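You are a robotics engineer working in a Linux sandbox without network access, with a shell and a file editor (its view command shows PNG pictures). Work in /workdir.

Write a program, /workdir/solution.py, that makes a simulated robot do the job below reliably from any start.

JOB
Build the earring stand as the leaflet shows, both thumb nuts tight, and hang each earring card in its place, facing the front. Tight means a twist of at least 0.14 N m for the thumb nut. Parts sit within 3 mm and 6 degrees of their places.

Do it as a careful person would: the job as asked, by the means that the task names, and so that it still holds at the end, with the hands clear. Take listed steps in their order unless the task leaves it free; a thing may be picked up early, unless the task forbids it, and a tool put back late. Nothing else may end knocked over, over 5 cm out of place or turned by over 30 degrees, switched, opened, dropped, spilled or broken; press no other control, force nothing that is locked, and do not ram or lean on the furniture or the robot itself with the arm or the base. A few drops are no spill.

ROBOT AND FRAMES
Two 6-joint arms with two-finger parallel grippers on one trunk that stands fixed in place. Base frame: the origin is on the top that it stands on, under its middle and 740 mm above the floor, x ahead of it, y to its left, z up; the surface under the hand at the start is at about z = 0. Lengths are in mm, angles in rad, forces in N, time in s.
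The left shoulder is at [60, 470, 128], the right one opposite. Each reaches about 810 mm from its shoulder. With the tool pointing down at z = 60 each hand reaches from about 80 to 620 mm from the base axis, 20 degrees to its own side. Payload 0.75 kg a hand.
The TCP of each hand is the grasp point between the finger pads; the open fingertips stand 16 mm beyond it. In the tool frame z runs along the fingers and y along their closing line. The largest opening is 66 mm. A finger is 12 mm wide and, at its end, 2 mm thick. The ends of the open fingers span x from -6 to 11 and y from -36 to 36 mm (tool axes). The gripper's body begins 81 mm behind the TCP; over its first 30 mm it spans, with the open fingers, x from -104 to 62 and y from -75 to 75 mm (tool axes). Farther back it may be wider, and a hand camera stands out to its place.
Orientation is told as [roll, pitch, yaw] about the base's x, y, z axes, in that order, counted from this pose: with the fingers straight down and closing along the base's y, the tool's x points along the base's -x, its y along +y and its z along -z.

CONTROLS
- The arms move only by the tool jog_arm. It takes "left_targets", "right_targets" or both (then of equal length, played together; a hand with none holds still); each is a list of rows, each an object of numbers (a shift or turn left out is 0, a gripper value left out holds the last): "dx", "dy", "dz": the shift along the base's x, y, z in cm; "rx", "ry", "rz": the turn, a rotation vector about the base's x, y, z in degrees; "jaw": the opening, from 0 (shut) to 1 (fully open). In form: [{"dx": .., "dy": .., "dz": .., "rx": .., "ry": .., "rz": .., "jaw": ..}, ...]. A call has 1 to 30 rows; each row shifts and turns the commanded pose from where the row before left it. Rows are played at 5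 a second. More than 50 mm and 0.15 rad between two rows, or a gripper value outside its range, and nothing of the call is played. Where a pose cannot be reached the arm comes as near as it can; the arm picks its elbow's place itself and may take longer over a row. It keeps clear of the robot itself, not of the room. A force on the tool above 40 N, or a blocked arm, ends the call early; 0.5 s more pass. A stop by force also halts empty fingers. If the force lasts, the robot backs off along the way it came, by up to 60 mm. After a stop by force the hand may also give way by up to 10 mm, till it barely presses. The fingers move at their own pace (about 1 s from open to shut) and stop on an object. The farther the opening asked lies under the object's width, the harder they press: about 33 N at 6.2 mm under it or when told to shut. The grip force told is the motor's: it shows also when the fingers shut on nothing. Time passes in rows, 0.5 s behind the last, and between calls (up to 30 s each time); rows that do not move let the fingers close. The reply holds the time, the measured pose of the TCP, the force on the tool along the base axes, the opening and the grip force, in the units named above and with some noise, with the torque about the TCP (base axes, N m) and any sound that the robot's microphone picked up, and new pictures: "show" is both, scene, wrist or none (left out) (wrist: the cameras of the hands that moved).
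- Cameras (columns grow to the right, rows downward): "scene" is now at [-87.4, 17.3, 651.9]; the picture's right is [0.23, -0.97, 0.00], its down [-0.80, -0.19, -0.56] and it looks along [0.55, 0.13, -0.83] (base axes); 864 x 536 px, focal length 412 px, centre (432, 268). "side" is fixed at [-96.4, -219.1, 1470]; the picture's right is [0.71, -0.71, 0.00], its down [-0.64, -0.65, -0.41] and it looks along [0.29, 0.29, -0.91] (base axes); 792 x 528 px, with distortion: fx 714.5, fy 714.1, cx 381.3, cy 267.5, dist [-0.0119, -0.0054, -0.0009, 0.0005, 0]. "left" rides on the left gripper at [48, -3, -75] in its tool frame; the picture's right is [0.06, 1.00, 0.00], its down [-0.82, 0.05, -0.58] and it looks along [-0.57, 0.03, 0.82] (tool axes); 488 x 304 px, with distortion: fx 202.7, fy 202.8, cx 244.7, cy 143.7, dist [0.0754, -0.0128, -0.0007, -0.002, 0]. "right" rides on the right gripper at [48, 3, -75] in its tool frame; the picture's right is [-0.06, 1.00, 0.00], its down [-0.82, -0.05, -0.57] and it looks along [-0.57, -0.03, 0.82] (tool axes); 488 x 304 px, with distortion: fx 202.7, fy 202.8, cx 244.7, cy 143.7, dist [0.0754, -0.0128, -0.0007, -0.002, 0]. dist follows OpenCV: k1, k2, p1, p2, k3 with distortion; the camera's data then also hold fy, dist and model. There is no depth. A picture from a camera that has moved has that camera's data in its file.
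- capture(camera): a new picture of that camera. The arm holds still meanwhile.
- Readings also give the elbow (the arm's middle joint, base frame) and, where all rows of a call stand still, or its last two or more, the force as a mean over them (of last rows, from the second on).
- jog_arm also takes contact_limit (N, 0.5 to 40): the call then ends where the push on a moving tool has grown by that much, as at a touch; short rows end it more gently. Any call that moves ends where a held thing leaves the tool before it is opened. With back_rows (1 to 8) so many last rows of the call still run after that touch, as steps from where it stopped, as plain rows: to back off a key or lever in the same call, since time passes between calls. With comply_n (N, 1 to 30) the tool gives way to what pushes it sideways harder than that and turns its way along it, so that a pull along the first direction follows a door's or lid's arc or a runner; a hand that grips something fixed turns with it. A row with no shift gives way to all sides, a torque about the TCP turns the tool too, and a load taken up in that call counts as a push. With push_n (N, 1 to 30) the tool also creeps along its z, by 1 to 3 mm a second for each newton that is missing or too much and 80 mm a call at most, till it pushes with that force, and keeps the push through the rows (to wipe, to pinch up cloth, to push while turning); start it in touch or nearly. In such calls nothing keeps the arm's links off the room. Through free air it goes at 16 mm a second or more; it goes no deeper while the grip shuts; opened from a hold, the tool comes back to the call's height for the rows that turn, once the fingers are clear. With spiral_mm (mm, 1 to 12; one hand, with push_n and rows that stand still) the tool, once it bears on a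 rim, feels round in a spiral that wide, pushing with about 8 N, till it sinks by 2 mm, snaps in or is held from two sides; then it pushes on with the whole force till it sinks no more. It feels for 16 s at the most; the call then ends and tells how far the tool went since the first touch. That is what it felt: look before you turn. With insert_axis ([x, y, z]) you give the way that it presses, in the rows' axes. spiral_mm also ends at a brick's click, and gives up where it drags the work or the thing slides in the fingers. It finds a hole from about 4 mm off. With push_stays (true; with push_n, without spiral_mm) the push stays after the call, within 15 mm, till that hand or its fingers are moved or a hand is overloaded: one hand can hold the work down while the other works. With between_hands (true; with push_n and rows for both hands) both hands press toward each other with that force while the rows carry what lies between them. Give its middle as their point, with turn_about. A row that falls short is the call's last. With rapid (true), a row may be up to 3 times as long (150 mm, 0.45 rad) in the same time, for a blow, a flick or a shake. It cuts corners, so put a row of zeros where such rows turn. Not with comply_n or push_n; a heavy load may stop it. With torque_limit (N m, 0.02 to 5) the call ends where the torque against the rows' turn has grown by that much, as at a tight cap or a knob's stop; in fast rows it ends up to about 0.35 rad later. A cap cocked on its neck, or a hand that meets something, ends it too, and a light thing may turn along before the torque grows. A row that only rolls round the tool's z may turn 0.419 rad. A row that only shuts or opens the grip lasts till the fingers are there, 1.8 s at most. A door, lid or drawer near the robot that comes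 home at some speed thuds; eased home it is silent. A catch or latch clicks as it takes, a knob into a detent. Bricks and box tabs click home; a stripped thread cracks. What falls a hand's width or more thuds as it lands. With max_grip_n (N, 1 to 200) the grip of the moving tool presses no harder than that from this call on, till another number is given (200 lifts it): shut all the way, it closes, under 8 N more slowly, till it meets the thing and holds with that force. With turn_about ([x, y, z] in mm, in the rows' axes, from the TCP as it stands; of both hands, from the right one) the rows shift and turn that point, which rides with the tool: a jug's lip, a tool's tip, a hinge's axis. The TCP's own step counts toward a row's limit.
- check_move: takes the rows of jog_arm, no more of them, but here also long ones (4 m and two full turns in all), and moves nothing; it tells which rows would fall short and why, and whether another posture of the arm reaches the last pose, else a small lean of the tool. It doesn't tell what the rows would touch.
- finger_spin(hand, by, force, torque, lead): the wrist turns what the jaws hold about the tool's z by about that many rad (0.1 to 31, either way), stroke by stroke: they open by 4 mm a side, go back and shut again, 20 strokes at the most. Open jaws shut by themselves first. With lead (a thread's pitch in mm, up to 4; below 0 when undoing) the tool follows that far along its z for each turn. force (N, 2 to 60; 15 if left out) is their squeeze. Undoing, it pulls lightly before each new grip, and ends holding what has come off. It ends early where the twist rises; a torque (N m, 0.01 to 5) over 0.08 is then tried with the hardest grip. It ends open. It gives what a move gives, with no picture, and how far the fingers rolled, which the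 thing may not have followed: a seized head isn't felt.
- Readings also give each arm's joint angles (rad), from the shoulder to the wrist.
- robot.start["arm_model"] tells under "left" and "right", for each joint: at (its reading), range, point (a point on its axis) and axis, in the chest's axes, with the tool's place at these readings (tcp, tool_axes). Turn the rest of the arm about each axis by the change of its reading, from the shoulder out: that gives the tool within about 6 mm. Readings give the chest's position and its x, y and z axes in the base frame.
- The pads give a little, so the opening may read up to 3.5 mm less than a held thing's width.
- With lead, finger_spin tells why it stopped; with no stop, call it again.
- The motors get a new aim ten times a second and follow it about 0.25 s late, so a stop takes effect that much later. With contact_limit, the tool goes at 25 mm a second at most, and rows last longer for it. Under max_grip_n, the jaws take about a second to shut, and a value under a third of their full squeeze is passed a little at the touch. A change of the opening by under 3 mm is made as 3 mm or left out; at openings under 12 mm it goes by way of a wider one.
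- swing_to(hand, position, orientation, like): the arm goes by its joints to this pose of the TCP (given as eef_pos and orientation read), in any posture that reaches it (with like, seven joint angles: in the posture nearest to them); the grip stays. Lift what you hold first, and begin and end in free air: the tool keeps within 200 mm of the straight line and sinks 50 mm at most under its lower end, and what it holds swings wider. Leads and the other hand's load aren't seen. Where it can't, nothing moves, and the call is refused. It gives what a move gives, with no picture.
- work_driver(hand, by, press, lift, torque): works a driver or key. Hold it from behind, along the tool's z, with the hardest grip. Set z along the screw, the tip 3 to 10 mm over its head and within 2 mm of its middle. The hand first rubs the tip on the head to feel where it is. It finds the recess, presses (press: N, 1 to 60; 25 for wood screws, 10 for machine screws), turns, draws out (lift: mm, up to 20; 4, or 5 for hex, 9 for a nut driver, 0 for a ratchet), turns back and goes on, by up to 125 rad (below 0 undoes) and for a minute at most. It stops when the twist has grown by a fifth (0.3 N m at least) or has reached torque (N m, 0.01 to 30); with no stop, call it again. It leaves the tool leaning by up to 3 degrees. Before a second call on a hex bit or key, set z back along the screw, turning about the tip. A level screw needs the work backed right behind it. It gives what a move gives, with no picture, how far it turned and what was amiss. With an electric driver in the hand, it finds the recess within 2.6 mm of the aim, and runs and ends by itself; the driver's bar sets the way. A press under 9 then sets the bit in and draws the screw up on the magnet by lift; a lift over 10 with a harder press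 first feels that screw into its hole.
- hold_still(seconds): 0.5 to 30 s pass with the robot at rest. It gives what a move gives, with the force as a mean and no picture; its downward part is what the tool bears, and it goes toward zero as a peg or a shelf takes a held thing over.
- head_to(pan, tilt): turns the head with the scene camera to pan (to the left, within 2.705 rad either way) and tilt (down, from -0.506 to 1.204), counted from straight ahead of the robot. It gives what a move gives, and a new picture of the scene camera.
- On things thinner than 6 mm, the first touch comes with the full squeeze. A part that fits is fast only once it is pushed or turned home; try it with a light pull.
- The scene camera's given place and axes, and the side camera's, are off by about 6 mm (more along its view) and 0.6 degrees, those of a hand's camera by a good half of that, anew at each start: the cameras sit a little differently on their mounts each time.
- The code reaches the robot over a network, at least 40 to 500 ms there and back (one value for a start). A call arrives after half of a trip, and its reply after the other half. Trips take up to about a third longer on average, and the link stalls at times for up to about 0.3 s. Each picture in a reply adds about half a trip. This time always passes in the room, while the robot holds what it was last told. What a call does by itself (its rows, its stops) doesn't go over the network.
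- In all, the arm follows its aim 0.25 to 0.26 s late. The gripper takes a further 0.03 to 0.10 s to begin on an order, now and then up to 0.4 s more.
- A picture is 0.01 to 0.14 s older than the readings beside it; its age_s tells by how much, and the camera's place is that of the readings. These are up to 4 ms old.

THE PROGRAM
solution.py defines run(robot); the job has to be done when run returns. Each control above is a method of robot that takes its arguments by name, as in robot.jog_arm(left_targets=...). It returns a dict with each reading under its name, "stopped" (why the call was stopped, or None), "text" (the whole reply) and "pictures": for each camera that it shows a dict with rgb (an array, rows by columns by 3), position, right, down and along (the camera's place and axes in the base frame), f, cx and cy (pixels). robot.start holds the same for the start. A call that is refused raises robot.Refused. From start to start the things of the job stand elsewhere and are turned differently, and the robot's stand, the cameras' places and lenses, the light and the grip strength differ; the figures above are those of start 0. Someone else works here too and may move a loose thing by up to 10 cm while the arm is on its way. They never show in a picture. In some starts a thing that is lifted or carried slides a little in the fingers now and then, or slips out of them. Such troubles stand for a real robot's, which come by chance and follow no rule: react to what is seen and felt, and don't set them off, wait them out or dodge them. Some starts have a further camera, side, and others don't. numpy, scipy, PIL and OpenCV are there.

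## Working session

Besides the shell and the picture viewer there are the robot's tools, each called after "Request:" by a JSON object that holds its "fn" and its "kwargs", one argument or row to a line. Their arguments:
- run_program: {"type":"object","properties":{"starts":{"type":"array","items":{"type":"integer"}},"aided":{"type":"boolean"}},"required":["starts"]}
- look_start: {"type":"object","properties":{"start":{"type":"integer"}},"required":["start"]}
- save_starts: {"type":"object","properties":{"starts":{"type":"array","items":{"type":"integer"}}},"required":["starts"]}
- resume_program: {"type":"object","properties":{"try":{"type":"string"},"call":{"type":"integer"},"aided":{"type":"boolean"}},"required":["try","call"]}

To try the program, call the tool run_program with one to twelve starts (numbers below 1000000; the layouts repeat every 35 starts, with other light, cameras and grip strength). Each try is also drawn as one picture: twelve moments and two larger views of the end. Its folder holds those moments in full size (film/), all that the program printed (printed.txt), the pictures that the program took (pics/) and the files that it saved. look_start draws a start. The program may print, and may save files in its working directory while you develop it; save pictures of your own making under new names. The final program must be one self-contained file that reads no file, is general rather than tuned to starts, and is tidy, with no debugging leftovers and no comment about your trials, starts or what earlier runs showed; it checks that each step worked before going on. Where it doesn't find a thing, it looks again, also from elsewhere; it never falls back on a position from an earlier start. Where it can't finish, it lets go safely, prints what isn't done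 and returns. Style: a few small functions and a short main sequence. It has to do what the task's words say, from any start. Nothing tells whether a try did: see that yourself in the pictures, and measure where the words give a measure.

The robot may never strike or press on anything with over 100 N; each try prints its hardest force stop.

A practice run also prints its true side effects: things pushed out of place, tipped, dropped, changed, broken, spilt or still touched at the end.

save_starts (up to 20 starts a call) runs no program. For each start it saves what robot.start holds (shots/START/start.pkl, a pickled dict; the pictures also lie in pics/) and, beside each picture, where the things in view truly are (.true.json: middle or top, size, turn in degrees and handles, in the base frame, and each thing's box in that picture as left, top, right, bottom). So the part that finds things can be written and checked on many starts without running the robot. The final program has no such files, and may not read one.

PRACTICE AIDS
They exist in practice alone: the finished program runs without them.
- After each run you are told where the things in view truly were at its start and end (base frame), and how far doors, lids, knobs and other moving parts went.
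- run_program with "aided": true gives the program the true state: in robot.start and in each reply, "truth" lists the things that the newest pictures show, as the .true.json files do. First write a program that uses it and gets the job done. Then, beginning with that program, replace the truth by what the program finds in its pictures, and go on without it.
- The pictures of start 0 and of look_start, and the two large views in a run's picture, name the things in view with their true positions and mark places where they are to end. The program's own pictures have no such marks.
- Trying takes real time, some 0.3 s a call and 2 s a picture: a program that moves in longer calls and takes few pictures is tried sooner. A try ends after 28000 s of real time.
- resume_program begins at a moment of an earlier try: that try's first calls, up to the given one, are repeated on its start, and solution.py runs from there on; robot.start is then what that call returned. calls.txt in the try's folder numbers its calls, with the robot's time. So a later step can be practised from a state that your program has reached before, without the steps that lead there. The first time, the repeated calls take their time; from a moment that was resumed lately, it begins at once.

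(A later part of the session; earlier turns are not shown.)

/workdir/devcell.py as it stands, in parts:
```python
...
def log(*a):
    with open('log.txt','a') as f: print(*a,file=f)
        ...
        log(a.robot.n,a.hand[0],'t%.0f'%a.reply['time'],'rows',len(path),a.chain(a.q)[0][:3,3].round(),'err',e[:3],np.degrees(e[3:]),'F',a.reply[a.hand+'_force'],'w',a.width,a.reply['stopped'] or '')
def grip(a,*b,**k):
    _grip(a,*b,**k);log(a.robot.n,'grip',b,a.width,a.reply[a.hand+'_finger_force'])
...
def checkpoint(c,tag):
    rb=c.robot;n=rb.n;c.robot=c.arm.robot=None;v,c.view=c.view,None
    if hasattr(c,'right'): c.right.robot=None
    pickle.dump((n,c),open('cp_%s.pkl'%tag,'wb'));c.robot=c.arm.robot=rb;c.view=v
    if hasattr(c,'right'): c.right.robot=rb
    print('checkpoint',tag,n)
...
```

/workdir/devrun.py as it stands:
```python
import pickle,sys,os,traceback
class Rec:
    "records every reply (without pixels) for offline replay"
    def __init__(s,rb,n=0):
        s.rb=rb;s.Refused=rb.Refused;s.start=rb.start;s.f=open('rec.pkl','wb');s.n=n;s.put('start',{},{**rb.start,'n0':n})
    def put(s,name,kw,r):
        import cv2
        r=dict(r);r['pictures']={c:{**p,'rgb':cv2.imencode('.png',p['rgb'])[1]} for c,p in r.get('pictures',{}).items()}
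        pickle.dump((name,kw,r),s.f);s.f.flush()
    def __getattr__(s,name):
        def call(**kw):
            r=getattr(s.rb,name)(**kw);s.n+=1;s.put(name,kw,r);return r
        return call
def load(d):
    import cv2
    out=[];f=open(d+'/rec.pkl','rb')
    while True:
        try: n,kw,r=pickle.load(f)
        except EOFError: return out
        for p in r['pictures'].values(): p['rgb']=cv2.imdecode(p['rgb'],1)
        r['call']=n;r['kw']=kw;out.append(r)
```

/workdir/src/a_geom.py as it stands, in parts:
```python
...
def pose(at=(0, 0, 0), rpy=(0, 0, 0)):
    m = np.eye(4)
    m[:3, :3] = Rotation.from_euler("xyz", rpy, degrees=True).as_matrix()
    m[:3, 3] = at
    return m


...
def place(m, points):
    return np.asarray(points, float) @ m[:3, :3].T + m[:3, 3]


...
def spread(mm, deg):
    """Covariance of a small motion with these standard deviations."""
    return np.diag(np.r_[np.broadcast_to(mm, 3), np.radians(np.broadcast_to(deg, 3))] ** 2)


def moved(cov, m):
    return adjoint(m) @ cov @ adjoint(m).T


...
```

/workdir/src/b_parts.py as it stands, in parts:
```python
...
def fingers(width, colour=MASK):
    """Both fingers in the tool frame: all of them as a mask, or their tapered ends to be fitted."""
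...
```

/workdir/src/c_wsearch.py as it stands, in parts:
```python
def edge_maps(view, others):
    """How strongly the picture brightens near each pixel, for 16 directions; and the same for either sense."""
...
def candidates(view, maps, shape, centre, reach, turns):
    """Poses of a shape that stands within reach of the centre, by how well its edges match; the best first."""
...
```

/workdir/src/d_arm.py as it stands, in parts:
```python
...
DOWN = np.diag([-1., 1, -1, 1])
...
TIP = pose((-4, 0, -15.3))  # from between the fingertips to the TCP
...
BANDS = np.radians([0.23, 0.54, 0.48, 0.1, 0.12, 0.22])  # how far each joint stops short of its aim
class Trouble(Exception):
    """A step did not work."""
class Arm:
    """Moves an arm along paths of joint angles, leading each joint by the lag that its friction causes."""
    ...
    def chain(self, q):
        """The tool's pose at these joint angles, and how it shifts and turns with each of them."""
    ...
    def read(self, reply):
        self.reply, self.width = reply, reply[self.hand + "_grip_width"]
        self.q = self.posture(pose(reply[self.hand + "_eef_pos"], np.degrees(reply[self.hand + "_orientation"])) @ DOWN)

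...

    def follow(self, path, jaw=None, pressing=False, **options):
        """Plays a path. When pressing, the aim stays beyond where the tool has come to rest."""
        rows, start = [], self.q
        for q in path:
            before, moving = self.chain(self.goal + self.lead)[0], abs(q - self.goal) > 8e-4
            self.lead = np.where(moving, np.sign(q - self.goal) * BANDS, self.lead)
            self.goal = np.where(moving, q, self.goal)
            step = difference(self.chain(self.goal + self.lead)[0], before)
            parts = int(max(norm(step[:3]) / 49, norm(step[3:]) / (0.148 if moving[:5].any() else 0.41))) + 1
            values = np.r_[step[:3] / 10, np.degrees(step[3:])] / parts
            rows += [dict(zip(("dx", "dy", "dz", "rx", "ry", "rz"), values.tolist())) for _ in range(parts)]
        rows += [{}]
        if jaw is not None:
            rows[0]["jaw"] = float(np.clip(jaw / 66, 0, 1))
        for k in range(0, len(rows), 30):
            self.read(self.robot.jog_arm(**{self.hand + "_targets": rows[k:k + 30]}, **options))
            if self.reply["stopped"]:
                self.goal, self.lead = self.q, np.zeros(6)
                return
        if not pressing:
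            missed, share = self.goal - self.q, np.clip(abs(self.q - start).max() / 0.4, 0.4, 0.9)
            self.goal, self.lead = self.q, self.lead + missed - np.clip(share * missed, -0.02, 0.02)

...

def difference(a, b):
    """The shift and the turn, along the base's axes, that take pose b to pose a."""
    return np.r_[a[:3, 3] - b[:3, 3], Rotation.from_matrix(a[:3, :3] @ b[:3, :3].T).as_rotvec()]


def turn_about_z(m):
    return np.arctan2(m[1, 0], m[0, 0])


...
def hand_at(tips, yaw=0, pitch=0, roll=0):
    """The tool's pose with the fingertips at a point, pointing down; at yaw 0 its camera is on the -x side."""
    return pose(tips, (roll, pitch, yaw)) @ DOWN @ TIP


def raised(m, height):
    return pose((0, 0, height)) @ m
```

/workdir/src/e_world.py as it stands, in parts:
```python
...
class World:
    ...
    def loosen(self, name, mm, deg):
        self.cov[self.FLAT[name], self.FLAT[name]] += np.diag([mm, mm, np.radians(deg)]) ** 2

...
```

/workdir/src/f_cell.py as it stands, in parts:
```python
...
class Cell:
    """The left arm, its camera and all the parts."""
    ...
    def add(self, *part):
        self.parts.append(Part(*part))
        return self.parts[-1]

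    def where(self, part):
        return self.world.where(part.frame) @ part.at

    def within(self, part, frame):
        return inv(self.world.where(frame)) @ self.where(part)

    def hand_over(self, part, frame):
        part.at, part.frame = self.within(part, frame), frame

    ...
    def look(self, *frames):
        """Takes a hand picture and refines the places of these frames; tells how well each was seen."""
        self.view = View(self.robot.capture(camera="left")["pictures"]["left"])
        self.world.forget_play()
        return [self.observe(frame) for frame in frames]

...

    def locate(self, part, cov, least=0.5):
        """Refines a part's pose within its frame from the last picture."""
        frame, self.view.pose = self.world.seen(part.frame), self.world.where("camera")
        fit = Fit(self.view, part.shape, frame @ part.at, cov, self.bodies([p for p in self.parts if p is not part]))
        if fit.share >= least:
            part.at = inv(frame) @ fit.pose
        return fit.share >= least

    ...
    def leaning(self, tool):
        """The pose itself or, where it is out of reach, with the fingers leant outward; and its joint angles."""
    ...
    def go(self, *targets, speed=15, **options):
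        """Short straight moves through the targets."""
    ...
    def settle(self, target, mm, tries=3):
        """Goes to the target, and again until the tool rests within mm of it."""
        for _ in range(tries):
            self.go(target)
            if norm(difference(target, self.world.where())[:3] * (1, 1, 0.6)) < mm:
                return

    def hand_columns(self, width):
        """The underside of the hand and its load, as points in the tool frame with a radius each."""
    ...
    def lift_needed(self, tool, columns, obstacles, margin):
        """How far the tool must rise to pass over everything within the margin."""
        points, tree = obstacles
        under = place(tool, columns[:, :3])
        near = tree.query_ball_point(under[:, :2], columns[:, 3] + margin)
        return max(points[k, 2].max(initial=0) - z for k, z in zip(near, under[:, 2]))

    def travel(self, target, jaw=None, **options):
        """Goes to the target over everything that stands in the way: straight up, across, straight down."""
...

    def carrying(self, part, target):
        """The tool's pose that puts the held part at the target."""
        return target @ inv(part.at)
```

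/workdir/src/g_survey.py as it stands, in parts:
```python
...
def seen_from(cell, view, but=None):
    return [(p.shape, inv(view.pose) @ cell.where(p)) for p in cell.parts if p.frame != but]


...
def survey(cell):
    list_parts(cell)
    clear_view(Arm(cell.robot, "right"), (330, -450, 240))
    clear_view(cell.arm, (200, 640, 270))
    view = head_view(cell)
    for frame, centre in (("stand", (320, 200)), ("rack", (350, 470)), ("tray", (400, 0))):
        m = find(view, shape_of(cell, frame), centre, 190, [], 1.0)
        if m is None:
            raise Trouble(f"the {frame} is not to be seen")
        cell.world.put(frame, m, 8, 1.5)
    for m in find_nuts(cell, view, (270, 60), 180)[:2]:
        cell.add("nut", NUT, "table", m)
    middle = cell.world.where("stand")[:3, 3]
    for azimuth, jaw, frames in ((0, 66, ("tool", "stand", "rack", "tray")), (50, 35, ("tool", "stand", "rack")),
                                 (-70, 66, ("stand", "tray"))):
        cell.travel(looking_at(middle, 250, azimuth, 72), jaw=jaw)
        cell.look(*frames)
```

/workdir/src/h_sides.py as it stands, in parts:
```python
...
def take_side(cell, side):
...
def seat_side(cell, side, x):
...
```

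```bash
cd /workdir && python - <<'E'
s=open('src/d_arm.py').read()
a=s.index("    def follow(self");b=s.index("def difference")
s=s[:a]+'''    def rows(self, path):
        """The rows that take the arm's goal along a path."""
        rows = []
        for q in path:
            before, moving = self.chain(self.goal + self.lead)[0], abs(q - self.goal) > 8e-4
            self.lead = np.where(moving, np.sign(q - self.goal) * BANDS, self.lead)
            self.goal = np.where(moving, q, self.goal)
            step = difference(self.chain(self.goal + self.lead)[0], before)
            parts = int(max(norm(step[:3]) / 49, norm(step[3:]) / (0.148 if moving[:5].any() else 0.41))) + 1
            values = np.r_[step[:3] / 10, np.degrees(step[3:])] / parts
            rows += [dict(zip(("dx", "dy", "dz", "rx", "ry", "rz"), values.tolist())) for _ in range(parts)]
        return rows

    def roll(self, angle, rate):
        """The rows that turn the last joint alone to this angle, by rate degrees each."""
        count = int(abs(angle - self.goal[5]) / np.radians(rate)) + 1
        return self.rows(np.linspace(self.goal, np.r_[self.goal[:5], angle], count + 1)[1:])

    def send(self, rows, **options):
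        """Plays rows; tells whether they ran to their end."""
        rows = rows + [{}]
        for k in range(0, len(rows), 30):
            self.read(self.robot.jog_arm(**{self.hand + "_targets": rows[k:k + 30]}, **options))
            if self.reply["stopped"]:
                self.goal, self.lead = self.q, np.zeros(6)
                return False
        return True

    def follow(self, path, jaw=None, pressing=False):
        """Plays a path. When pressing, the aim stays beyond where the tool has come to rest."""
        start, rows = self.q, self.rows(path) or [{}]
        if jaw is not None:
            rows[0].update(opening(jaw))
        if self.send(rows) and not pressing:
            missed, share = self.goal - self.q, np.clip(abs(self.q - start).max() / 0.4, 0.4, 0.9)
            self.goal, self.lead = self.q, self.lead + missed - np.clip(share * missed, -0.02, 0.02)

    def grip(self, width):
        self.send([opening(width)])

    def twist(self):
        """The torque against a clockwise turn of the fingers."""
        return -self.chain(self.q)[0][:3, 2] @ self.reply[self.hand + "_torque"]


def opening(width):
    return {"jaw": min(width / 66, 1.)}


'''+s[b:]
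open('src/d_arm.py','w').write(s)
s=open('src/f_cell.py').read()
s=s.replace('''    def carrying(self''','''    def awkwardness(self, tool, width, but=()):
        """A mark for a pose: the lean that it needs, a wrist near its limit and a lack of room count against it."""
        try:
            leant, q = self.leaning(tool)
        except Trouble:
            return 100
        columns, obstacles = self.hand_columns(width), self.obstacles(but)
        cramped = sum(self.lift_needed(leant, columns, obstacles, margin) > 0 for margin in (-4, 0, 3, 6, 10, 15))
        return np.degrees(norm(difference(leant, tool)[3:])) + 3 * cramped + 40 * max(abs(q[5]) - 2.8, 0) + abs(q[5]) / 9

    def carrying(self''')
s=s.replace('''    def locate(self, part, cov, least=0.5):''','''    def locate(self, part, cov, least=0.45):''')
open('src/f_cell.py','w').write(s)
s=open('src/g_survey.py').read()
s=s.replace('''    middle = cell.world.where("stand")[:3, 3]
''','''    m = candidates(view, edge_maps(view, seen_from(cell, view)), LEAFLET, pose((500, 200, 0), (0, 0, -90)), 130, [0])[0]
    cell.add("leaflet", LEAFLET, "table", view.pose @ Fit(view, LEAFLET, inv(view.pose) @ m, spread((10, 15, 2), (5, 0.3, 3)), seen_from(cell, view)).pose)
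    middle = cell.world.where("stand")[:3, 3]
''')
open('src/g_survey.py','w').write(s)
s=open('devcell.py').read()
s=s.replace("def grip(a,*b,**k):","""_send=Arm.send
def send(a,rows,**k):
    r=_send(a,rows,**k);t=[l for l in a.reply['text'].split('\\n') if 'sound' in l or 'hear' in l]
    if t or not r or (rows and all(abs(x.get('dx',0))+abs(x.get('dz',0))<.01 for x in rows) and abs(sum(x.get('rz',0) for x in rows))>1 and sum(x.get('rz',0) for x in rows)<0): log(a.robot.n,'send t%.0f'%a.reply['time'],'j6 %.0f twist %.2f'%(np.degrees(a.q[5]),a.twist()),a.width,a.reply['stopped'] or '',*t)
    return r
Arm.send=send
def grip(a,*b,**k):""")
open('devcell.py','w').write(s)
E
cat > src/i_nuts.py <<'E'


NUT_GRIP = hand_at((-2.5, 0, 5))


def take_nut(cell, nut):
    def grip():
        grips = [(pose(nut.at[:3, 3], (0, 0, yaw)) @ hand_at((-2.5, 0, 5), 0, pitch), pitch)
                 for yaw in range(0, 360, 20) for pitch in (0, 8)]
        return min(grips, key=lambda g: cell.awkwardness(g[0], 40, [nut]) + g[1] / 2)[0]

    cell.travel(raised(grip(), 40), jaw=40)
    cell.look("tool", "stand", "tray")
    cell.locate(nut, spread((8, 8, 0.5), 0.1))
    target = inv(nut.at) @ grip()
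    cell.travel(raised(nut.at @ target, 15))
    cell.look("tool")
    cell.locate(nut, spread((2, 2, 0.5), 0.1))
    cell.settle(nut.at @ target, 1.2)
    cell.arm.grip(0)
    nut.at[:3, :3] = pose(rpy=(0, 0, np.degrees(turn_about_z(cell.world.where() @ DOWN))))[:3, :3]
    cell.hand_over(nut, "tool")
    cell.go(raised(cell.world.where(), 25))


def stroke_ends(cell, x):
    """The hand's turns, in the stand's frame, between which it can turn a nut without touching the side."""
    middle = cell.leaning(cell.world.where("stand") @ hand_at((x, STUD_Y, 29), -90))[1][5]
    return np.degrees(np.clip(middle + np.radians([42, -42]), -3, 3) - middle) - 90


def start_nut(cell, nut, x):
    first, last = stroke_ends(cell, x)

    def at(height, turn=first, back=0):
        return cell.carrying(nut, cell.world.where("stand") @ pose((x, STUD_Y, height), (0, 0, turn)) @ pose((back, 0, 0)))

    for _ in range(6):
        cell.travel(at(46, back=12))
        cell.look("stand")
        cell.locate(nut, spread((1.5, 0.5, 1), 1))
        cell.settle(at(37), 1.2)
        cell.go(at(27), speed=4, pressing=True)
        if cell.within(nut, "stand")[2, 3] < 30.5:
            break
    else:
        raise Trouble("a nut does not go onto its stud")
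    cell.go(at(27, last), pressing=True)
    cell.arm.grip(32)
    nut.frame, nut.at = "stand", pose((x, STUD_Y, 28))


def tighten_nut(cell, nut, x):
    arm, (first, last) = cell.arm, stroke_ends(cell, x)

    def at():
        return cell.world.where("stand") @ pose((x, STUD_Y, TOP + FOOT + 1), (0, 0, first)) @ NUT_GRIP

    def centre():
        arm.grip(32)
        cell.go(at())
        cell.world.loosen("stand", 2, 0.7)
        cell.look("stand")
        cell.locate(nut, spread((0.3, 0.3, 2), 0.1))
        cell.settle(at(), 1.3)
        return arm.goal[5], arm.goal[5] + np.radians(last - first)

    free = []
    while len(free) * (first - last) < 11 * 360:
        start, end = centre()
        for _ in range(8):
            arm.send([opening(32), *arm.roll(start, 22), {}, opening(0)])
            if not arm.send(arm.roll(end, 12), torque_limit=0.12):
                break
            free.append(arm.twist())
        else:
            continue
        start, end = centre()
        arm.grip(0)
        twists = [0]
        for angle in np.arange(start, end, -np.radians(3))[1:]:
            arm.send(arm.roll(angle, 2))
            twists.append(arm.twist() - np.median(free))
            if np.mean(twists[-2:]) > 0.21:
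                arm.grip(32)
                nut.at = pose((x, STUD_Y, TOP + FOOT))
                cell.world.loosen("stand", 3, 1)
                cell.look("stand")
                return
    raise Trouble("a nut does not get tight")
E
cat > src/j_bars.py <<'E'


HALF_TURN = pose(rpy=(0, 0, 180))


def bar_grip(cell, bar, seat):
    """The easiest way to take a bar and to seat it: its pose, the grip and its place, each either way round."""
    top, ways = bar.outline[:, 2].max(), []
    for pitch in (0, -6, 6, -12, 12):
        grip = hand_at((55, 0, top - 8), 180, pitch)
        taking = [(cell.awkwardness(cell.where(bar) @ m @ grip, 0, cell.parts[1:-1]), m) for m in (np.eye(4), HALF_TURN)]
        seating = [(cell.awkwardness(cell.world.where("stand") @ raised(seat @ m @ grip, 20), 0, cell.parts[1:-1]), m)
                   for m in (np.eye(4), HALF_TURN)]
        (a, turn), (b, way) = (min(marks, key=lambda mark: mark[0]) for marks in (taking, seating))
        ways.append((a + b + abs(pitch) / 4, bar.at @ turn, grip, seat @ way))
    return min(ways, key=lambda way: way[0])[1:]


def take_bar(cell, bar, grip):
    aside = pose((1.5, 0, 0))
    cell.travel(raised(cell.where(bar) @ grip, 22), jaw=14)
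    cell.look("tool", "rack")
    cell.locate(bar, spread((1.5, 0.4, 0.3), (2, 0.1, 0.2)))
    target = cell.world.where("rack") @ aside @ bar.at @ grip
    cell.settle(raised(target, 12), 1.5)
    cell.settle(target, 2)
    cell.arm.grip(0)
    cell.hand_over(bar, "tool")
    cell.go(raised(cell.world.where(), 20))


def bar_in_hand(bar):
    return moved(spread((1.5, 0.7, 1), (1.5, 1.5, 0.6)), inv(bar.at) @ inv(TIP))


def seat_bar(cell, bar, seat):
    def at(near, far, shift=0, turn=0):
        """The tool's pose with the bar's two notches at these heights over their seats."""
        tilt = pose((SIDE_X, shift, near), (0, np.degrees((far - near) / (2 * SIDE_X)), turn))
        return cell.carrying(bar, cell.world.where("stand") @ seat @ tilt @ pose((-SIDE_X, 0, 0)))

    def heights():
        cell.world.loosen("stand", 1, 0.4)
        cell.look("stand")
        cell.locate(bar, bar_in_hand(bar))
        ends = place(inv(seat) @ cell.within(bar, "stand"), [(SIDE_X, 0, 0), (-SIDE_X, 0, 0)])
        print(ends.round(1).tolist())
        return ends[:, 2]

    cell.travel(at(24, 28))
    for _ in range(6):
        heights()
        cell.settle(at(15, 19), 1.2)
        cell.go(at(9, 13), *[at(8 - k, 12 - k, shift) for k, shift in enumerate((0, 1.5, -1.5, 2, -2, 0))],
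                *[at(2, 7 - k, 0, turn) for k, turn in enumerate((0, 0.7, -0.7, 1, -1, 0))], speed=2, pressing=True)
        if heights().max() < 5:
            break
        cell.go(at(24, 28))
    else:
        raise Trouble(f"the {bar.name} does not go into its notches")
    cell.arm.grip(14)
    bar.frame, bar.at = "stand", seat
    cell.go(raised(cell.world.where(), 25))
E
cat > solution.py <<'E'
import sys; sys.path.insert(0,'/workdir')
from devcell import *
dev.print=log
def run(robot):
    c=Cell(Rec(robot));W=c.world;arm=c.arm
    survey(c);by=lambda n:[p for p in c.parts if p.name==n]
    try:
        for side,X in zip(by('side'),(85,-85)):
            take_side(c,side);seat_side(c,side,X)
        checkpoint(c,'sides')
        for nut,X in zip(by('nut'),(85,-85)):
            take_nut(c,nut);start_nut(c,nut,X);tighten_nut(c,nut,X)
        checkpoint(c,'nuts')
        for bar,(y,z) in zip(by('rail')+by('sign'),NOTCHES):
            bar.at,grip,seat=bar_grip(c,bar,pose((0,y,TOP+z-14)))
            take_bar(c,bar,grip);seat_bar(c,bar,seat);c.look('stand')
        checkpoint(c,'bars')
    except Trouble as e: print(e)
E
```

```text
(no output)
```

Request:
{"fn": "run_program", "kwargs": {
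  "starts": [0],
  "aided": true
}}

```text
start 0: the program ran to its end; ended at 546 s after 308 calls; force stops 0; side effects: none; picture: runs/020_start0/film.png
truly, at the start (base frame, mm): earring stand base middle [346.0, 212.0, 18.0], turned -90.0 degrees; stepped side middle [361.0, 518.0, 84.0], turned -87.0 degrees; stepped side middle [363.0, 478.0, 84.0], turned -87.0 degrees; card rail middle [360.0, 364.0, 32.0], turned 3.0 degrees; card rail middle [359.0, 390.0, 32.0], turned 3.0 degrees; card rail middle [358.0, 416.0, 32.0], turned 3.0 degrees; stall sign middle [357.0, 441.0, 45.0], turned 3.0 degrees; earring card middle [436.0, 3.0, 31.0], turned -93.0 degrees; earring card middle [383.0, 62.0, 31.0], turned -93.0 degrees; earring card middle [489.0, -56.0, 31.0], turned -93.0 degrees; earring card middle [378.0, -50.0, 31.0], turned -93.0 degrees; earring card middle [439.0, 59.0, 31.0], turned -93.0 degrees; earring card middle [492.0, 0.0, 31.0], turned -93.0 degrees; earring card middle [433.0, -53.0, 31.0], turned -93.0 degrees; earring card middle [380.0, 6.0, 31.0], turned -93.0 degrees; earring card middle [495.0, 56.0, 31.0], turned -93.0 degrees
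truly, at the end (base frame, mm): earring stand base middle [226.0, 122.0, 18.0], turned -102.0 degrees; stepped side middle [246.0, 205.0, 84.0], turned -103.0 degrees; stepped side middle [210.0, 38.0, 84.0], turned -102.0 degrees; card rail middle [202.0, 127.0, 74.0], turned -102.0 degrees; card rail middle [389.0, 214.0, 2.0], turned -69.0 degrees; card rail middle [358.0, 213.0, 4.0], turned -88.0 degrees; stall sign middle [381.0, 235.0, 6.0], turned -88.0 degrees; earring card middle [427.0, -35.0, 31.0], turned -70.0 degrees; earring card middle [355.0, -2.0, 31.0], turned -70.0 degrees; earring card middle [499.0, -68.0, 31.0], turned -70.0 degrees; earring card middle [394.0, -107.0, 31.0], turned -70.0 degrees; earring card middle [407.0, 17.0, 31.0], turned -70.0 degrees; earring card middle [480.0, -16.0, 31.0], turned -70.0 degrees; earring card middle [446.0, -87.0, 31.0], turned -70.0 degrees; earring card middle [374.0, -53.0, 31.0], turned -70.0 degrees; earring card middle [460.0, 37.0, 31.0], turned -70.0 degrees
checkpoint sides 54
checkpoint nuts 241
checkpoint bars 308
```

```bash
cd /workdir && awk '$1>38 || /^\[/' runs/020*/log.txt | cut -c1-150 | grep -v "observe tool"
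```

```text
39 l t81 rows 6 [302. 289. 104.] err [ 1.12 -0.55  1.48] [-0.19 -0.5  -0.44] F [0.0, 0.5, -1.3] w 5.1 
40   observe stand 0.78 [ 0.25 -0.    0.29] [-0.04 -0.01  0.01]
40   locate side tool True 0.73/154 [-0.25  2.51  2.3   3.27  0.19  0.08]
41 l t83 rows 3 [313. 306.  96.] err [ 0.19 -0.71  0.32] [ 0.03 -0.16 -0.05] F [-0.8, 1.5, -0.7] w 5.1 
42 l t85 rows 5 [313. 307.  86.] err [ 0.18  0.1  -0.21] [-0.08  0.02 -0.1 ] F [-0.1, -0.7, 1.9] w 5.1 
43 l t86 rows 3 [312. 306.  81.] err [-1.24 -0.1   1.48] [-0.23  0.37 -0.04] F [-4.3, 1.1, 4.2] w 5.1 
44 l t88 rows 3 [310. 306.  77.] err [-2.65 -0.69  4.86] [-0.34  0.49 -0.09] F [-7.6, 0.6, 17.3] w 5.1 
45 l t90 rows 6 [303. 290. 102.] err [1.29 0.61 0.23] [ 0.01  0.2  -0.05] F [0.1, -0.9, -1.3] w 5.1 
46   observe stand 0.74 [ 0.14  0.41 -0.01] [ 0.04 -0.   -0.04]
46   locate side tool True 0.68/154 [ 0.05  0.62  0.87  0.98 -0.1   0.06]
47 l t91 rows 3 [312. 305.  96.] err [-0.6  -1.87 -0.39] [ 0.03 -0.    0.19] F [-0.6, -0.5, 1.0] w 5.1 
48 l t92 rows 1 [312. 307.  96.] err [-0.5   0.73 -0.59] [0.05 0.28 0.19] F [1.7, -0.5, -0.4] w 5.1 
49 l t94 rows 4 [313. 306.  86.] err [ 0.49  0.04 -0.22] [-0.08  0.12  0.19] F [0.3, 0.0, -0.5] w 5.1 
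50 l t95 rows 3 [313. 306.  80.] err [ 0.38 -0.15  0.86] [-0.08  0.    0.19] F [0.5, -0.1, -0.1] w 5.1 
51 l t97 rows 3 [313. 306.  75.] err [ 0.37 -0.65  2.54] [-0.15 -0.11  0.08] F [-1.0, -0.8, 12.1] w 5.1 
52 l t98 rows 1 [313. 306.  75.] err [ 0.37 -0.65  0.45] [-0.09 -0.17 -0.04] F [-0.1, -0.5, -1.1] w 5.1 
53 grip (24,) 24.2 0.0
54 l t101 rows 5 [315. 305. 107.] err [ 1.34 -1.62  2.58] [-0.44 -0.6  -0.14] F [1.0, -0.5, -1.1] w 24.2 
55 l t104 rows 14 [268. -32.  54.] err [ 2.07  1.39 -8.4 ] [0.35 0.48 0.09] F [-1.0, 4.2, -0.7] w 40.2 
56   observe stand 0.00 [-0. -0. -0.] [-0. -0. -0.]
56   observe tray 0.99 [-0.32  0.29 -0.21] [ 0.05  0.1  -0.04]
56   locate nut table True 0.59/26 [ 2.93  2.84  0.07 -0.   -0.   -0.  ]
57 l t106 rows 2 [268. -31.  36.] err [-1.39  0.94 -2.28] [ 0.15  0.26 -0.13] F [1.2, -0.6, 0.9] w 40.2 
58   locate nut table True 0.65/29 [-0.31  0.31  0.22 -0.   -0.    0.  ]
59 l t108 rows 2 [267. -30.  24.] err [-1.74  0.93  0.72] [-0.17  0.26 -0.08] F [1.3, -0.5, 0.8] w 40.2 
60 l t109 rows 1 [268. -30.  22.] err [-0.74  1.73 -1.68] [ 0.22  0.01 -0.27] F [-0.8, 3.4, -0.1] w 40.2 
61 l t110 rows 1 [269. -32.  24.] err [ 0.16 -0.27  0.92] [ 0.02 -0.1   0.13] F [-0.4, 1.5, 0.1] w 40.2 
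62 grip (0,) 20.7 32.8
63 l t113 rows 4 [269. -32.  43.] err [ 0.03  0.15 -6.09] [0.71 0.37 0.01] F [0.2, -0.7, -1.4] w 20.7 
64 l t117 rows 15 [269. 129.  75.] err [ 0.3  -1.81  5.34] [0.53 2.68 0.61] F [2.3, -2.7, -0.3] w 20.7 
65   observe stand 0.70 [ 0.84 -1.15  0.27] [ 0.38  0.11 -0.23]
65   locate nut tool True 0.77/22 [-0.25 -0.06  0.39  0.02 -0.27 -0.03]
66 l t118 rows 3 [277. 139.  68.] err [-1.92 -1.06  8.02] [ 0.16  1.24 -0.25] F [1.4, -2.7, -0.2] w 20.7 
67 l t120 rows 2 [277. 140.  64.] err [-1.82  0.04  4.22] [-0.12  0.86 -0.36] F [0.1, -0.9, 1.0] w 20.7 
68 l t121 rows 1 [278. 140.  63.] err [-0.22  0.84  3.02] [0.24 0.42 0.15] F [0.3, -0.5, 0.0] w 20.7 
69 l t123 rows 6 [278. 139.  53.] err [-0.24 -0.16  3.1 ] [-0.14 -0.03  0.03] F [-0.5, -1.0, 0.3] w 20.7 
70 l t126 rows 14 [275. 144.  52.] err [-3.83  1.68  2.64] [0.56 2.06 0.21] F [-1.7, 0.8, -1.9] w 20.7 
71 grip (32,) 32.4 0.0
72 grip (32,) 32.4 0.1
73 l t132 rows 14 [286. 142.  51.] err [6.34 2.27 3.73] [ 0.09 -0.39  0.17] F [0.3, 5.2, 1.9] w 33.1 
74   observe stand 0.73 [ 2.53  3.6  -0.9 ] [0.06 0.18 1.14]
74   locate nut stand True 0.77/27 [ 0.07  0.01  0.87 -0.    0.   -0.  ]
75 l t134 rows 2 [270. 141.  46.] err [-5.84 -1.99 -2.11] [-0.11  0.33  0.04] F [0.5, -1.8, -1.2] w 32.4 
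76 l t135 rows 1 [272. 141.  48.] err [-3.14 -1.49 -0.21] [-0.05  0.16 -0.42] F [-0.2, 0.1, -1.0] w 32.4 
77 l t136 rows 1 [273. 142.  49.] err [-2.24 -1.19  0.69] [-0.14  0.09 -0.13] F [0.6, -0.7, -0.2] w 32.4 
79 send t140 j6 -171 twist 0.03 20.7 
81 send t145 j6 -171 twist 0.06 20.3 
83 send t151 j6 -171 twist 0.08 20.7 
85 send t156 j6 -170 twist 0.04 20.3 
87 send t162 j6 -170 twist 0.07 0.0 stopped in row 8 (left hand): the held thing left the tool; the commanded pose is now the measured one
88 grip (32,) 31.2 0.1
89 l t167 rows 14 [281. 149.  50.] err [5.06 6.61 2.09] [ 2.01 -0.98  0.17] F [2.1, 4.6, 9.4] w 32.4 
90   observe stand 0.20 [-0.  0. -0.] [-0. -0. -0.]
90   locate nut stand False 0.24/31 [ 0.  0.  0. -0. -0. -0.]
91 l t168 rows 2 [281. 149.  50.] err [5.06 6.2  2.03] [ 1.71 -0.61 -0.1 ] F [2.5, 9.2, 13.8] w 33.1 
92 l t169 rows 2 [280. 147.  50.] err [4.66 4.5  1.93] [ 0.4  -0.32  0.17] F [3.9, 6.9, 9.7] w 32.8 
93 l t170 rows 1 [280. 147.  50.] err [4.66 4.4  2.03] [ 0.36 -0.36  0.17] F [1.7, 10.8, 16.8] w 33.1 
94 grip (0,) 8.2 33.3
95 send t173 j6 -89 twist -0.06 7.0 
96 send t174 j6 -92 twist 0.12 6.6 
97 send t176 j6 -95 twist 0.12 6.2 
98 send t177 j6 -98 twist 0.06 6.2 
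99 send t178 j6 -101 twist 0.02 5.9 
100 send t179 j6 -104 twist -0.01 5.9 
101 send t180 j6 -107 twist 0.00 5.5 
102 send t182 j6 -110 twist -0.01 5.5 
103 send t183 j6 -113 twist -0.02 5.5 
104 send t184 j6 -116 twist 0.02 5.1 
105 send t185 j6 -119 twist -0.01 5.1 
106 send t186 j6 -123 twist 0.05 5.1 
107 send t188 j6 -125 twist 0.09 4.7 
108 send t189 j6 -128 twist 0.06 5.1 
109 send t190 j6 -131 twist 0.14 5.1 
110 send t191 j6 -134 twist 0.16 5.1 
111 send t192 j6 -137 twist 0.24 4.7 
112 send t194 j6 -140 twist 0.29 5.1 
113 grip (32,) 32.0 0.0
114   observe stand 0.34 [-0.  0.  0.] [-0.  0. -0.]
115 l t200 rows 20 [301.  71.  55.] err [ -9.02 -10.41  -7.51] [ 0.34 -0.66 -0.83] F [-1.7, 2.5, -0.6] w 39.8 
116   observe stand 0.77 [-1.31  5.46 -1.08] [-0.01  0.74  1.97]
116   observe tray 0.89 [2.59 1.05 0.2 ] [ 0.21 -0.66  0.03]
116   locate nut table True 0.67/28 [ 5.96  0.83 -0.03  0.    0.    0.  ]
117 l t202 rows 4 [310.  82.  38.] err [-4.06 -0.23 -0.98] [ 0.16 -0.08 -0.16] F [0.4, -0.3, 1.3] w 39.8 
118   locate nut table True 0.65/29 [ 0.19  0.32  0.15 -0.   -0.    0.  ]
119 l t204 rows 2 [311.  82.  24.] err [-3.53 -0.73 -0.16] [ 0.28 -0.03 -0.35] F [0.3, -1.4, 0.5] w 39.8 
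120 l t205 rows 1 [313.  81.  23.] err [-2.23 -1.83 -0.46] [ 0.03  0.11 -0.45] F [-0.3, 2.2, 0.1] w 39.8 
121 l t206 rows 1 [313.  82.  23.] err [-1.73 -0.63 -1.26] [ 0.17 -0.05 -0.46] F [1.3, -2.3, -0.8] w 39.8 
122 grip (0,) 20.7 33.0
123 l t209 rows 4 [314.  83.  45.] err [-0.22  0.46 -2.62] [0.49 0.28 0.04] F [-0.8, 0.5, -1.3] w 20.7 
124 l t213 rows 15 [268. 301.  72.] err [ 0.05 -1.    4.83] [-0.65  1.84  0.09] F [0.5, -0.4, 0.6] w 20.7 
125   observe stand 0.68 [ 0.7  10.24  0.64] [ 0.21 -0.26  0.17]
125   locate nut tool True 0.73/24 [-0.08 -0.56 -0.24  0.36 -0.02  0.03]
126 l t214 rows 3 [264. 311.  60.] err [-4.2   0.43  2.31] [-0.12  1.04 -0.3 ] F [0.1, -0.8, 0.8] w 20.7 
127 l t215 rows 1 [265. 310.  59.] err [-3.1   0.23  1.61] [-0.26  0.74 -0.24] F [1.2, 0.0, 1.1] w 20.7 
128 l t216 rows 1 [267. 309.  59.] err [-0.9  -1.17  1.71] [ 0.11  0.23 -0.24] F [-1.2, 0.9, -0.6] w 20.7 
129 l t218 rows 5 [268. 310.  51.] err [ 0.11 -0.2   3.33] [0.08 0.07 0.05] F [-2.7, 1.0, 16.1] w 20.7 
130 l t221 rows 11 [268. 310.  50.] err [-0.26 -1.74  3.03] [-0.86  0.37 -0.19] F [1.3, -2.2, -1.4] w 20.7 
131 grip (32,) 32.0 0.0
132 grip (32,) 32.0 0.1
133 l t226 rows 11 [268. 309.  47.] err [-0.17 -0.75  1.04] [-0.12  0.06 -0.14] F [-0.6, 0.7, -0.1] w 32.0 
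134   observe stand 0.61 [ 0.21  1.   -0.32] [ 0.07  0.01 -0.05]
134   locate nut stand True 0.72/33 [-0.06  0.11  0.96 -0.   -0.   -0.  ]
135 l t228 rows 1 [266. 311.  47.] err [-1.37  0.52  0.2 ] [-0.06 -0.46  0.23] F [1.8, 0.0, 0.2] w 32.0 
136 l t229 rows 1 [267. 310.  47.] err [-0.97  0.12  0.2 ] [0.1  0.01 0.11] F [-1.8, 0.5, -0.7] w 32.0 
138 send t233 j6 -173 twist 0.09 20.7 
140 send t238 j6 -173 twist 0.05 20.3 
142 send t242 j6 -173 twist 0.06 20.3 
144 send t247 j6 -173 twist 0.08 20.3 
146 send t252 j6 -173 twist 0.04 20.3 
148 send t257 j6 -173 twist 0.06 19.9 
150 send t262 j6 -173 twist 0.06 20.3 
152 send t267 j6 -173 twist 0.06 20.3 
153 grip (32,) 32.4 0.1
154 l t272 rows 12 [271. 309.  46.] err [ 3.83 -0.58 -0.8 ] [-0.03 -0.01  0.46] F [1.1, -0.6, -1.2] w 32.4 
155   observe stand 0.56 [0.33 2.61 0.11] [-0.32  0.06  0.91]
155   locate nut stand True 0.73/29 [-0.01  0.2  -1.23 -0.01 -0.   -0.  ]
156 l t273 rows 1 [262. 312.  48.] err [-3.52  0.9   1.2 ] [ 0.01 -0.18 -0.4 ] F [1.7, -1.0, -0.3] w 32.4 
157 l t274 rows 1 [263. 311.  46.] err [-2.22  0.6  -0.1 ] [-0.06  0.32 -0.24] F [-1.9, 1.3, -0.2] w 32.4 
158 l t275 rows 1 [265. 311.  47.] err [-0.52  0.2   0.5 ] [-0.05 -0.09 -0.12] F [0.0, 0.1, -0.9] w 32.4 
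160 send t279 j6 -173 twist 0.02 20.7 
162 send t284 j6 -174 twist 0.02 20.3 
164 send t289 j6 -174 twist 0.05 20.7 
166 send t294 j6 -173 twist 0.06 20.3 
168 send t298 j6 -173 twist 0.02 20.7 
170 send t303 j6 -173 twist 0.06 20.3 
172 send t308 j6 -174 twist 0.06 20.3 
174 send t313 j6 -174 twist 0.02 20.3 
175 grip (32,) 32.4 0.2
176 l t318 rows 12 [268. 310.  46.] err [ 3.08 -0.5  -0.8 ] [-0.04 -0.01 -0.12] F [1.1, -0.6, -0.5] w 32.4 
177   observe stand 0.60 [0.35 2.61 0.15] [-0.11  0.02  1.02]
177   locate nut stand True 0.72/32 [-0.04  0.12 -0.91 -0.01 -0.   -0.  ]
178 l t319 rows 1 [259. 311.  47.] err [-3.2   0.14  1.08] [-0.12 -0.11 -0.19] F [0.7, -1.4, -0.5] w 32.4 
179 l t320 rows 1 [260. 310.  47.] err [-2.3  -0.96  0.48] [ 0.11  0.05 -0.6 ] F [-0.7, 0.6, 0.5] w 32.4 
180 l t321 rows 1 [262. 311.  47.] err [-0.6  -0.16  0.28] [ 0.   -0.09 -0.31] F [-0.6, 1.3, 1.2] w 32.4 
182 send t325 j6 -174 twist 0.04 20.7 
184 send t330 j6 -174 twist 0.03 20.7 
186 send t335 j6 -174 twist 0.06 20.7 
188 send t340 j6 -174 twist 0.09 20.3 
190 send t345 j6 -174 twist 0.03 20.3 
192 send t349 j6 -174 twist 0.04 20.3 
194 send t354 j6 -174 twist 0.07 20.3 
196 send t360 j6 -174 twist 0.06 20.3 
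197 grip (32,) 32.4 0.0
198 l t364 rows 12 [266. 312.  46.] err [ 2.9   0.34 -0.42] [0.   0.12 0.49] F [0.0, -0.2, -0.9] w 32.4 
199   observe stand 0.59 [0.32 2.71 0.24] [-0.   -0.03  0.28]
199   locate nut stand True 0.68/32 [-0.11  0.07 -0.8  -0.01 -0.    0.  ]
200 l t366 rows 1 [257. 313.  47.] err [-3.46  1.51  0.82] [ 0.04 -0.19 -0.27] F [0.8, -0.5, -0.1] w 32.4 
201 l t367 rows 1 [259. 311.  46.] err [-1.26 -0.59 -0.08] [ 0.28  0.17 -0.28] F [-1.4, 0.6, -1.0] w 32.4 
202 l t368 rows 1 [258. 312.  47.] err [-1.76 -0.09  0.92] [-0.18 -0.07 -0.04] F [1.4, -1.4, 0.5] w 32.4 
204 send t371 j6 -175 twist 0.04 20.7 
206 send t376 j6 -174 twist 0.06 20.7 
208 send t381 j6 -174 twist 0.04 20.3 
210 send t386 j6 -174 twist 0.05 20.3 
212 send t391 j6 -174 twist 0.01 20.3 
214 send t396 j6 -174 twist 0.05 20.3 
216 send t401 j6 -174 twist 0.04 20.3 
218 send t406 j6 -174 twist 0.03 20.3 
219 grip (32,) 32.4 0.0
220 l t411 rows 12 [260. 313.  46.] err [ 0.24  0.81 -0.38] [ 0.06  0.3  -0.17] F [-0.4, 0.4, -0.6] w 32.4 
221   observe stand 0.35 [-0.  0. -0.] [ 0.  0. -0.]
221   locate nut stand False 0.38/32 [-0.  0.  0. -0. -0.  0.]
222 l t412 rows 1 [259. 312.  47.] err [-0.64  0.44  0.58] [ 0.14 -0.14 -0.06] F [1.5, 0.5, -0.6] w 32.4 
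224 send t416 j6 -142 twist -0.16 20.3 stopped in row 4 (left hand): the torque grew by the amount asked; the commanded pose is now the measured one
225 grip (32,) 32.4 0.1
226 l t419 rows 7 [260. 311.  44.] err [ 0.16 -0.46 -1.82] [ 0.62  0.18 -0.07] F [-1.6, 1.0, -0.7] w 32.4 
227   observe stand 0.60 [-1.21  5.87  0.14] [-0.03 -0.1  -0.01]
227   locate nut stand True 0.69/32 [-0.13  0.04 -0.85 -0.   -0.    0.  ]
228 l t420 rows 1 [253. 312.  46.] err [-1.04  0.92  0.32] [-0.03 -0.23  0.37] F [1.7, -1.1, 0.1] w 32.4 
229 l t422 rows 1 [253. 312.  46.] err [-0.84  0.82  0.02] [0.2  0.13 0.37] F [-1.4, 0.9, -0.3] w 32.4 
230 grip (0,) 20.7 32.8
231 send t424 j6 -109 twist 0.16 20.3 
232 send t425 j6 -112 twist 0.13 20.3 
233 send t426 j6 -115 twist 0.17 20.3 
234 send t428 j6 -119 twist 0.09 20.3 
235 send t429 j6 -121 twist 0.18 20.3 
236 send t430 j6 -124 twist 0.17 20.3 
237 send t431 j6 -127 twist 0.22 20.3 
238 send t432 j6 -130 twist 0.29 20.3 
239 send t434 j6 -134 twist 0.33 20.7 
240 grip (32,) 32.4 0.0
241   observe stand 0.66 [ 0.8  -0.04  0.41] [ 0.11 -0.21  0.19]
242 send t438 j6 -83 twist -0.03 14.0 stopped in row 11 (left hand): the held thing left the tool; the commanded pose is now the measured one
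242 l t438 rows 27 [271. 328. 111.] err [-36.69 -39.37  38.72] [  -5.9     3.83 -116.8 ] F [-1.5, 0.5, -0.6] w 14.0 stopped in row 11 (left hand): the
243   observe rack 0.75 [ 0.69 -1.2  -0.14] [-0.27 -0.12  0.11]
243   locate rail rack True 0.90/29 [-0.16  0.13 -0.    0.62  0.    0.02]
244 l t442 rows 17 [307. 367.  62.] err [-2.27  0.11 -0.96] [ 1.36  1.14 -0.41] F [-0.8, 0.5, 1.5] w 14.0 
245 l t443 rows 1 [309. 366.  64.] err [-0.17 -0.19  1.74] [ 0.1  -0.06  0.19] F [2.3, -0.2, 0.6] w 14.0 
246 l t444 rows 2 [310. 366.  51.] err [ 0.35  0.02 -0.13] [-0.01  0.22  0.6 ] F [0.3, 0.4, 0.5] w 14.0 
247 grip (0,) 2.0 33.0
248 l t447 rows 3 [310. 367.  69.] err [ 1.18 -0.22 -0.57] [-0.12 -0.22 -0.51] F [0.0, 0.0, -0.9] w 2.0 
249 l t452 rows 17 [301. 275. 114.] err [ 0.88  0.27 -2.09] [-0.15  1.3   0.37] F [0.5, 0.3, 0.3] w 2.0 
250   observe stand 0.19 [-0.  0. -0.] [ 0.  0. -0.]
250   locate rail tool True 0.55/107 [ 1.08 -0.26 -0.57 -1.19 -0.6   0.79]
[[87.1, 0.0, 21.9], [-82.9, -3.3, 24.5]]
251 l t453 rows 1 [300. 273. 107.] err [-0.29  0.23 -0.16] [0.33 0.4  0.08] F [1.2, 0.2, 1.6] w 2.0 
252 l t457 rows 16 [303. 271. 105.] err [ 1.99 -1.8  11.22] [-1.3  -0.9  -0.21] F [-7.3, 5.9, 20.0] w 2.0 
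253   observe stand 0.55 [ 4.46  3.14 -0.18] [ 0.34  0.03 -3.22]
253   locate rail tool True 0.58/106 [ 0.66  0.21 -0.59  0.15 -0.85 -0.06]
[[79.1, -8.0, 13.4], [-90.6, 2.4, 14.2]]
254 l t459 rows 4 [298. 277. 117.] err [0.93 0.12 1.36] [-0.03  0.13 -0.27] F [0.0, 0.6, -2.0] w 2.0 
255   observe stand 0.65 [0.05 0.92 0.44] [-0.32  0.06 -0.3 ]
255   locate rail tool True 0.54/102 [-0.08 -0.15 -0.17 -0.25 -0.32  0.1 ]
[[85.3, -1.9, 26.1], [-84.7, -0.7, 29.0]]
256 l t461 rows 2 [297. 278. 107.] err [0.15 1.15 0.78] [ 0.13  0.07 -0.01] F [0.9, 0.1, 0.6] w 2.0 
257 l t462 rows 1 [297. 277. 105.] err [ 0.35  0.35 -1.02] [ 0.14  0.18 -0.01] F [-0.3, 0.4, 1.1] w 2.0 
258 l t466 rows 15 [296. 276.  92.] err [-0.52 -0.27 -0.54] [-0.08  0.16 -0.24] F [-0.6, 1.8, 0.6] w 2.0 
259   observe stand 0.62 [ 0.22  0.18 -0.01] [-0.14 -0.    0.01]
259   locate rail tool True 0.67/98 [ 0.12 -0.03 -0.44  0.06 -0.57 -0.1 ]
[[84.7, 0.1, 1.7], [-85.2, 0.9, 0.3]]
260 grip (14,) 13.7 0.0
261 l t469 rows 4 [296. 276. 117.] err [-0.48 -0.35 -0.18] [-0.18 -0.04 -0.16] F [0.8, 0.9, -2.4] w 13.7 
262   observe stand 0.70 [-0.04 -0.15  0.01] [-0.11  0.02  0.06]
263 l t475 rows 14 [306. 391.  73.] err [-1.68 -1.    0.62] [1.5  0.05 0.06] F [1.1, -0.1, 1.0] w 13.7 
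264   observe rack 0.79 [ 0.46  0.05 -0.32] [-0.11 -0.26  0.17]
264   locate rail rack True 0.80/143 [ 0.03  0.21 -0.02  0.3  -0.   -0.04]
265 l t476 rows 2 [306. 391.  63.] err [-0.33  0.66 -0.23] [0.65 0.29 0.93] F [-0.6, -1.0, 0.8] w 13.7 
266 l t478 rows 2 [306. 391.  51.] err [-0.56  0.58  0.69] [-0.15  0.17  0.3 ] F [-0.3, 0.0, 1.1] w 13.7 
267 grip (0,) 2.0 32.9
268 l t480 rows 3 [307. 392.  71.] err [ 0.74 -0.14  0.33] [ 0.11 -0.11 -0.01] F [0.3, -0.2, -1.2] w 2.0 
269 l t484 rows 16 [340. 282. 145.] err [ 7.42  4.91 -0.7 ] [-0.2   0.8   1.52] F [2.9, 1.0, 1.0] w 2.0 
270   observe stand 0.07 [-0.  0. -0.] [ 0. -0.  0.]
270   locate rail tool False 0.34/115 [-0.  0.  0. -0.  0. -0.]
[[91.1, -6.6, 23.4], [-78.8, -10.9, 27.3]]
271 l t486 rows 2 [338. 279. 137.] err [4.88 3.22 0.64] [-0.3  -0.04  1.33] F [7.1, 0.0, 1.8] w 2.3 
272 l t487 rows 1 [336. 279. 137.] err [ 3.68  3.02 -0.16] [-0.04 -0.34  0.81] F [7.1, -0.4, 1.8] w 2.7 
273 l t488 rows 1 [333. 278. 136.] err [-0.22  2.02 -0.66] [0.18 0.27 0.07] F [5.9, 0.1, 0.6] w 2.0 
274 l t492 rows 16 [333. 274. 124.] err [ 0.43 -1.54  0.8 ] [-0.21  0.15 -0.27] F [2.0, 1.5, 0.0] w 2.0 
275   observe stand 0.07 [ 0.  0. -0.] [ 0. -0. -0.]
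275   locate rail tool False 0.34/129 [-0.  0.  0. -0.  0. -0.]
[[83.4, -0.6, 2.7], [-86.6, 0.2, 3.2]]
276 grip (14,) 14.0 0.1
277 l t495 rows 4 [324. 267. 147.] err [-6.06 -3.71 -1.62] [ 0.05  0.39 -1.29] F [0.1, -0.6, -0.3] w 14.0 
278   observe stand 0.09 [-0.  0. -0.] [-0.  0. -0.]
279 l t500 rows 14 [299. 412.  73.] err [-6.04 -4.26  0.72] [ 0.73  0.5  -1.26] F [0.1, -0.4, 1.7] w 14.0 
280   observe rack 0.74 [ 0.71 -0.24 -0.52] [ 0.08 -0.21  0.04]
280   locate rail rack True 0.76/134 [-0.36  0.1  -0.   -0.01  0.01 -0.08]
281 l t502 rows 2 [305. 413.  63.] err [-0.89 -3.05  0.32] [ 0.05  0.25 -0.42] F [0.9, -0.6, 1.1] w 14.0 
282 l t503 rows 1 [305. 414.  63.] err [-0.79 -1.25  0.42] [-0.12 -0.09 -0.01] F [1.6, -0.6, 0.1] w 14.0 
283 l t504 rows 1 [305. 414.  63.] err [-0.29 -1.25 -0.08] [-0.12  0.02 -0.01] F [-1.3, -0.1, 0.4] w 14.0 
284 l t505 rows 2 [305. 415.  51.] err [-0.53 -0.34  0.15] [ 0.11 -0.21 -0.13] F [1.0, 0.0, 1.0] w 14.0 
285 grip (0,) 2.0 32.7
286 l t508 rows 3 [306. 416.  70.] err [1.17 0.29 1.12] [-0.   -0.46 -0.06] F [0.6, 0.2, -1.4] w 2.0 
287 l t513 rows 16 [372. 275. 168.] err [ 2.51 -0.31 -4.18] [-0.08  1.34 -0.  ] F [-0.3, 0.2, 1.2] w 2.0 
288   observe stand 0.09 [ 0. -0. -0.] [-0.  0.  0.]
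288   locate rail tool False 0.41/115 [ 0.  0.  0. -0. -0.  0.]
[[85.8, -2.2, 20.0], [-84.2, -2.4, 23.6]]
289 l t514 rows 1 [370. 275. 162.] err [ 0.49  0.58 -0.94] [ 0.04  0.26 -0.05] F [2.6, -1.3, -0.6] w 2.0 
290 l t518 rows 15 [370. 274. 149.] err [ 0.56  0.1  -0.65] [-0.05  0.22  0.12] F [-2.1, 1.7, -1.4] w 2.0 
291   observe stand 0.08 [0. 0. 0.] [ 0. -0.  0.]
291   locate rail tool False 0.38/102 [ 0.  0.  0. -0. -0.  0.]
[[85.1, -0.4, 1.3], [-84.9, -0.8, 1.4]]
292 send t520 j6 -63 twist 0.04 13.7  heard: thud
292 grip (14,) 13.7 0.0
293 l t521 rows 4 [370. 275. 174.] err [-0.56  0.59 -0.05] [ 0.12 -0.01  0.07] F [-0.7, -0.8, -1.1] w 13.7 
294   observe stand 0.14 [ 0. -0. -0.] [-0.  0.  0.]
295 l t527 rows 13 [303. 440. 101.] err [-0.63 -0.9   2.93] [ 1.13  0.33 -0.29] F [-0.1, -0.2, 1.0] w 13.7 
296   observe rack 0.65 [ 0.22 -0.54  0.07] [-0.08 -0.14  0.01]
296   locate sign rack True 0.81/127 [-0.02 -1.14  0.04 -1.82  0.01 -0.08]
297 l t528 rows 2 [304. 440.  89.] err [-0.67  0.14  0.57] [0.2  0.06 0.13] F [0.2, 1.3, 1.7] w 13.7 
298 l t530 rows 2 [303. 440.  76.] err [-0.9   0.22 -0.  ] [0.2  0.06 0.07] F [0.7, -0.6, 0.9] w 13.7 
299 grip (0,) 2.0 32.8
300 l t532 rows 3 [304. 440.  97.] err [0.25 0.33 0.91] [ 0.01 -0.52  0.12] F [0.8, -0.3, -1.3] w 2.0 
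301 l t537 rows 14 [397. 274. 223.] err [ 1.87 -0.29 -3.98] [-0.04  1.37  0.34] F [0.2, 0.2, 0.3] w 2.0 
302   observe stand 0.13 [ 0. -0.  0.] [ 0. -0. -0.]
302   locate sign tool True 0.79/96 [-0.57  0.94  1.13 -0.95  0.99 -0.12]
[[84.5, -0.3, 19.3], [-85.4, -1.3, 26.2]]
303 l t538 rows 1 [397. 273. 219.] err [0.21 0.15 0.2 ] [-0.42  0.12 -0.09] F [0.7, -0.2, 1.9] w 2.0 
304 l t542 rows 16 [397. 272. 205.] err [0.25 0.15 0.12] [ 0.04  0.2  -0.31] F [-2.8, 1.9, -2.1] w 2.0 
305   observe stand 0.11 [ 0. -0.  0.] [-0.  0. -0.]
305   locate sign tool True 0.80/106 [-0.05 -0.54  0.61 -0.75  0.33 -0.05]
[[85.2, -0.9, 2.2], [-84.8, 0.2, 3.1]]
306 send t544 j6 -65 twist -0.01 13.7  heard: thud
306 grip (14,) 13.7 0.0
307 l t545 rows 4 [399. 271. 230.] err [ 2.02 -1.11 -0.6 ] [ 0.02  0.23 -0.26] F [-2.3, 1.6, -0.6] w 13.7 
308   observe stand 0.17 [0. 0. 0.] [ 0. -0.  0.]
```

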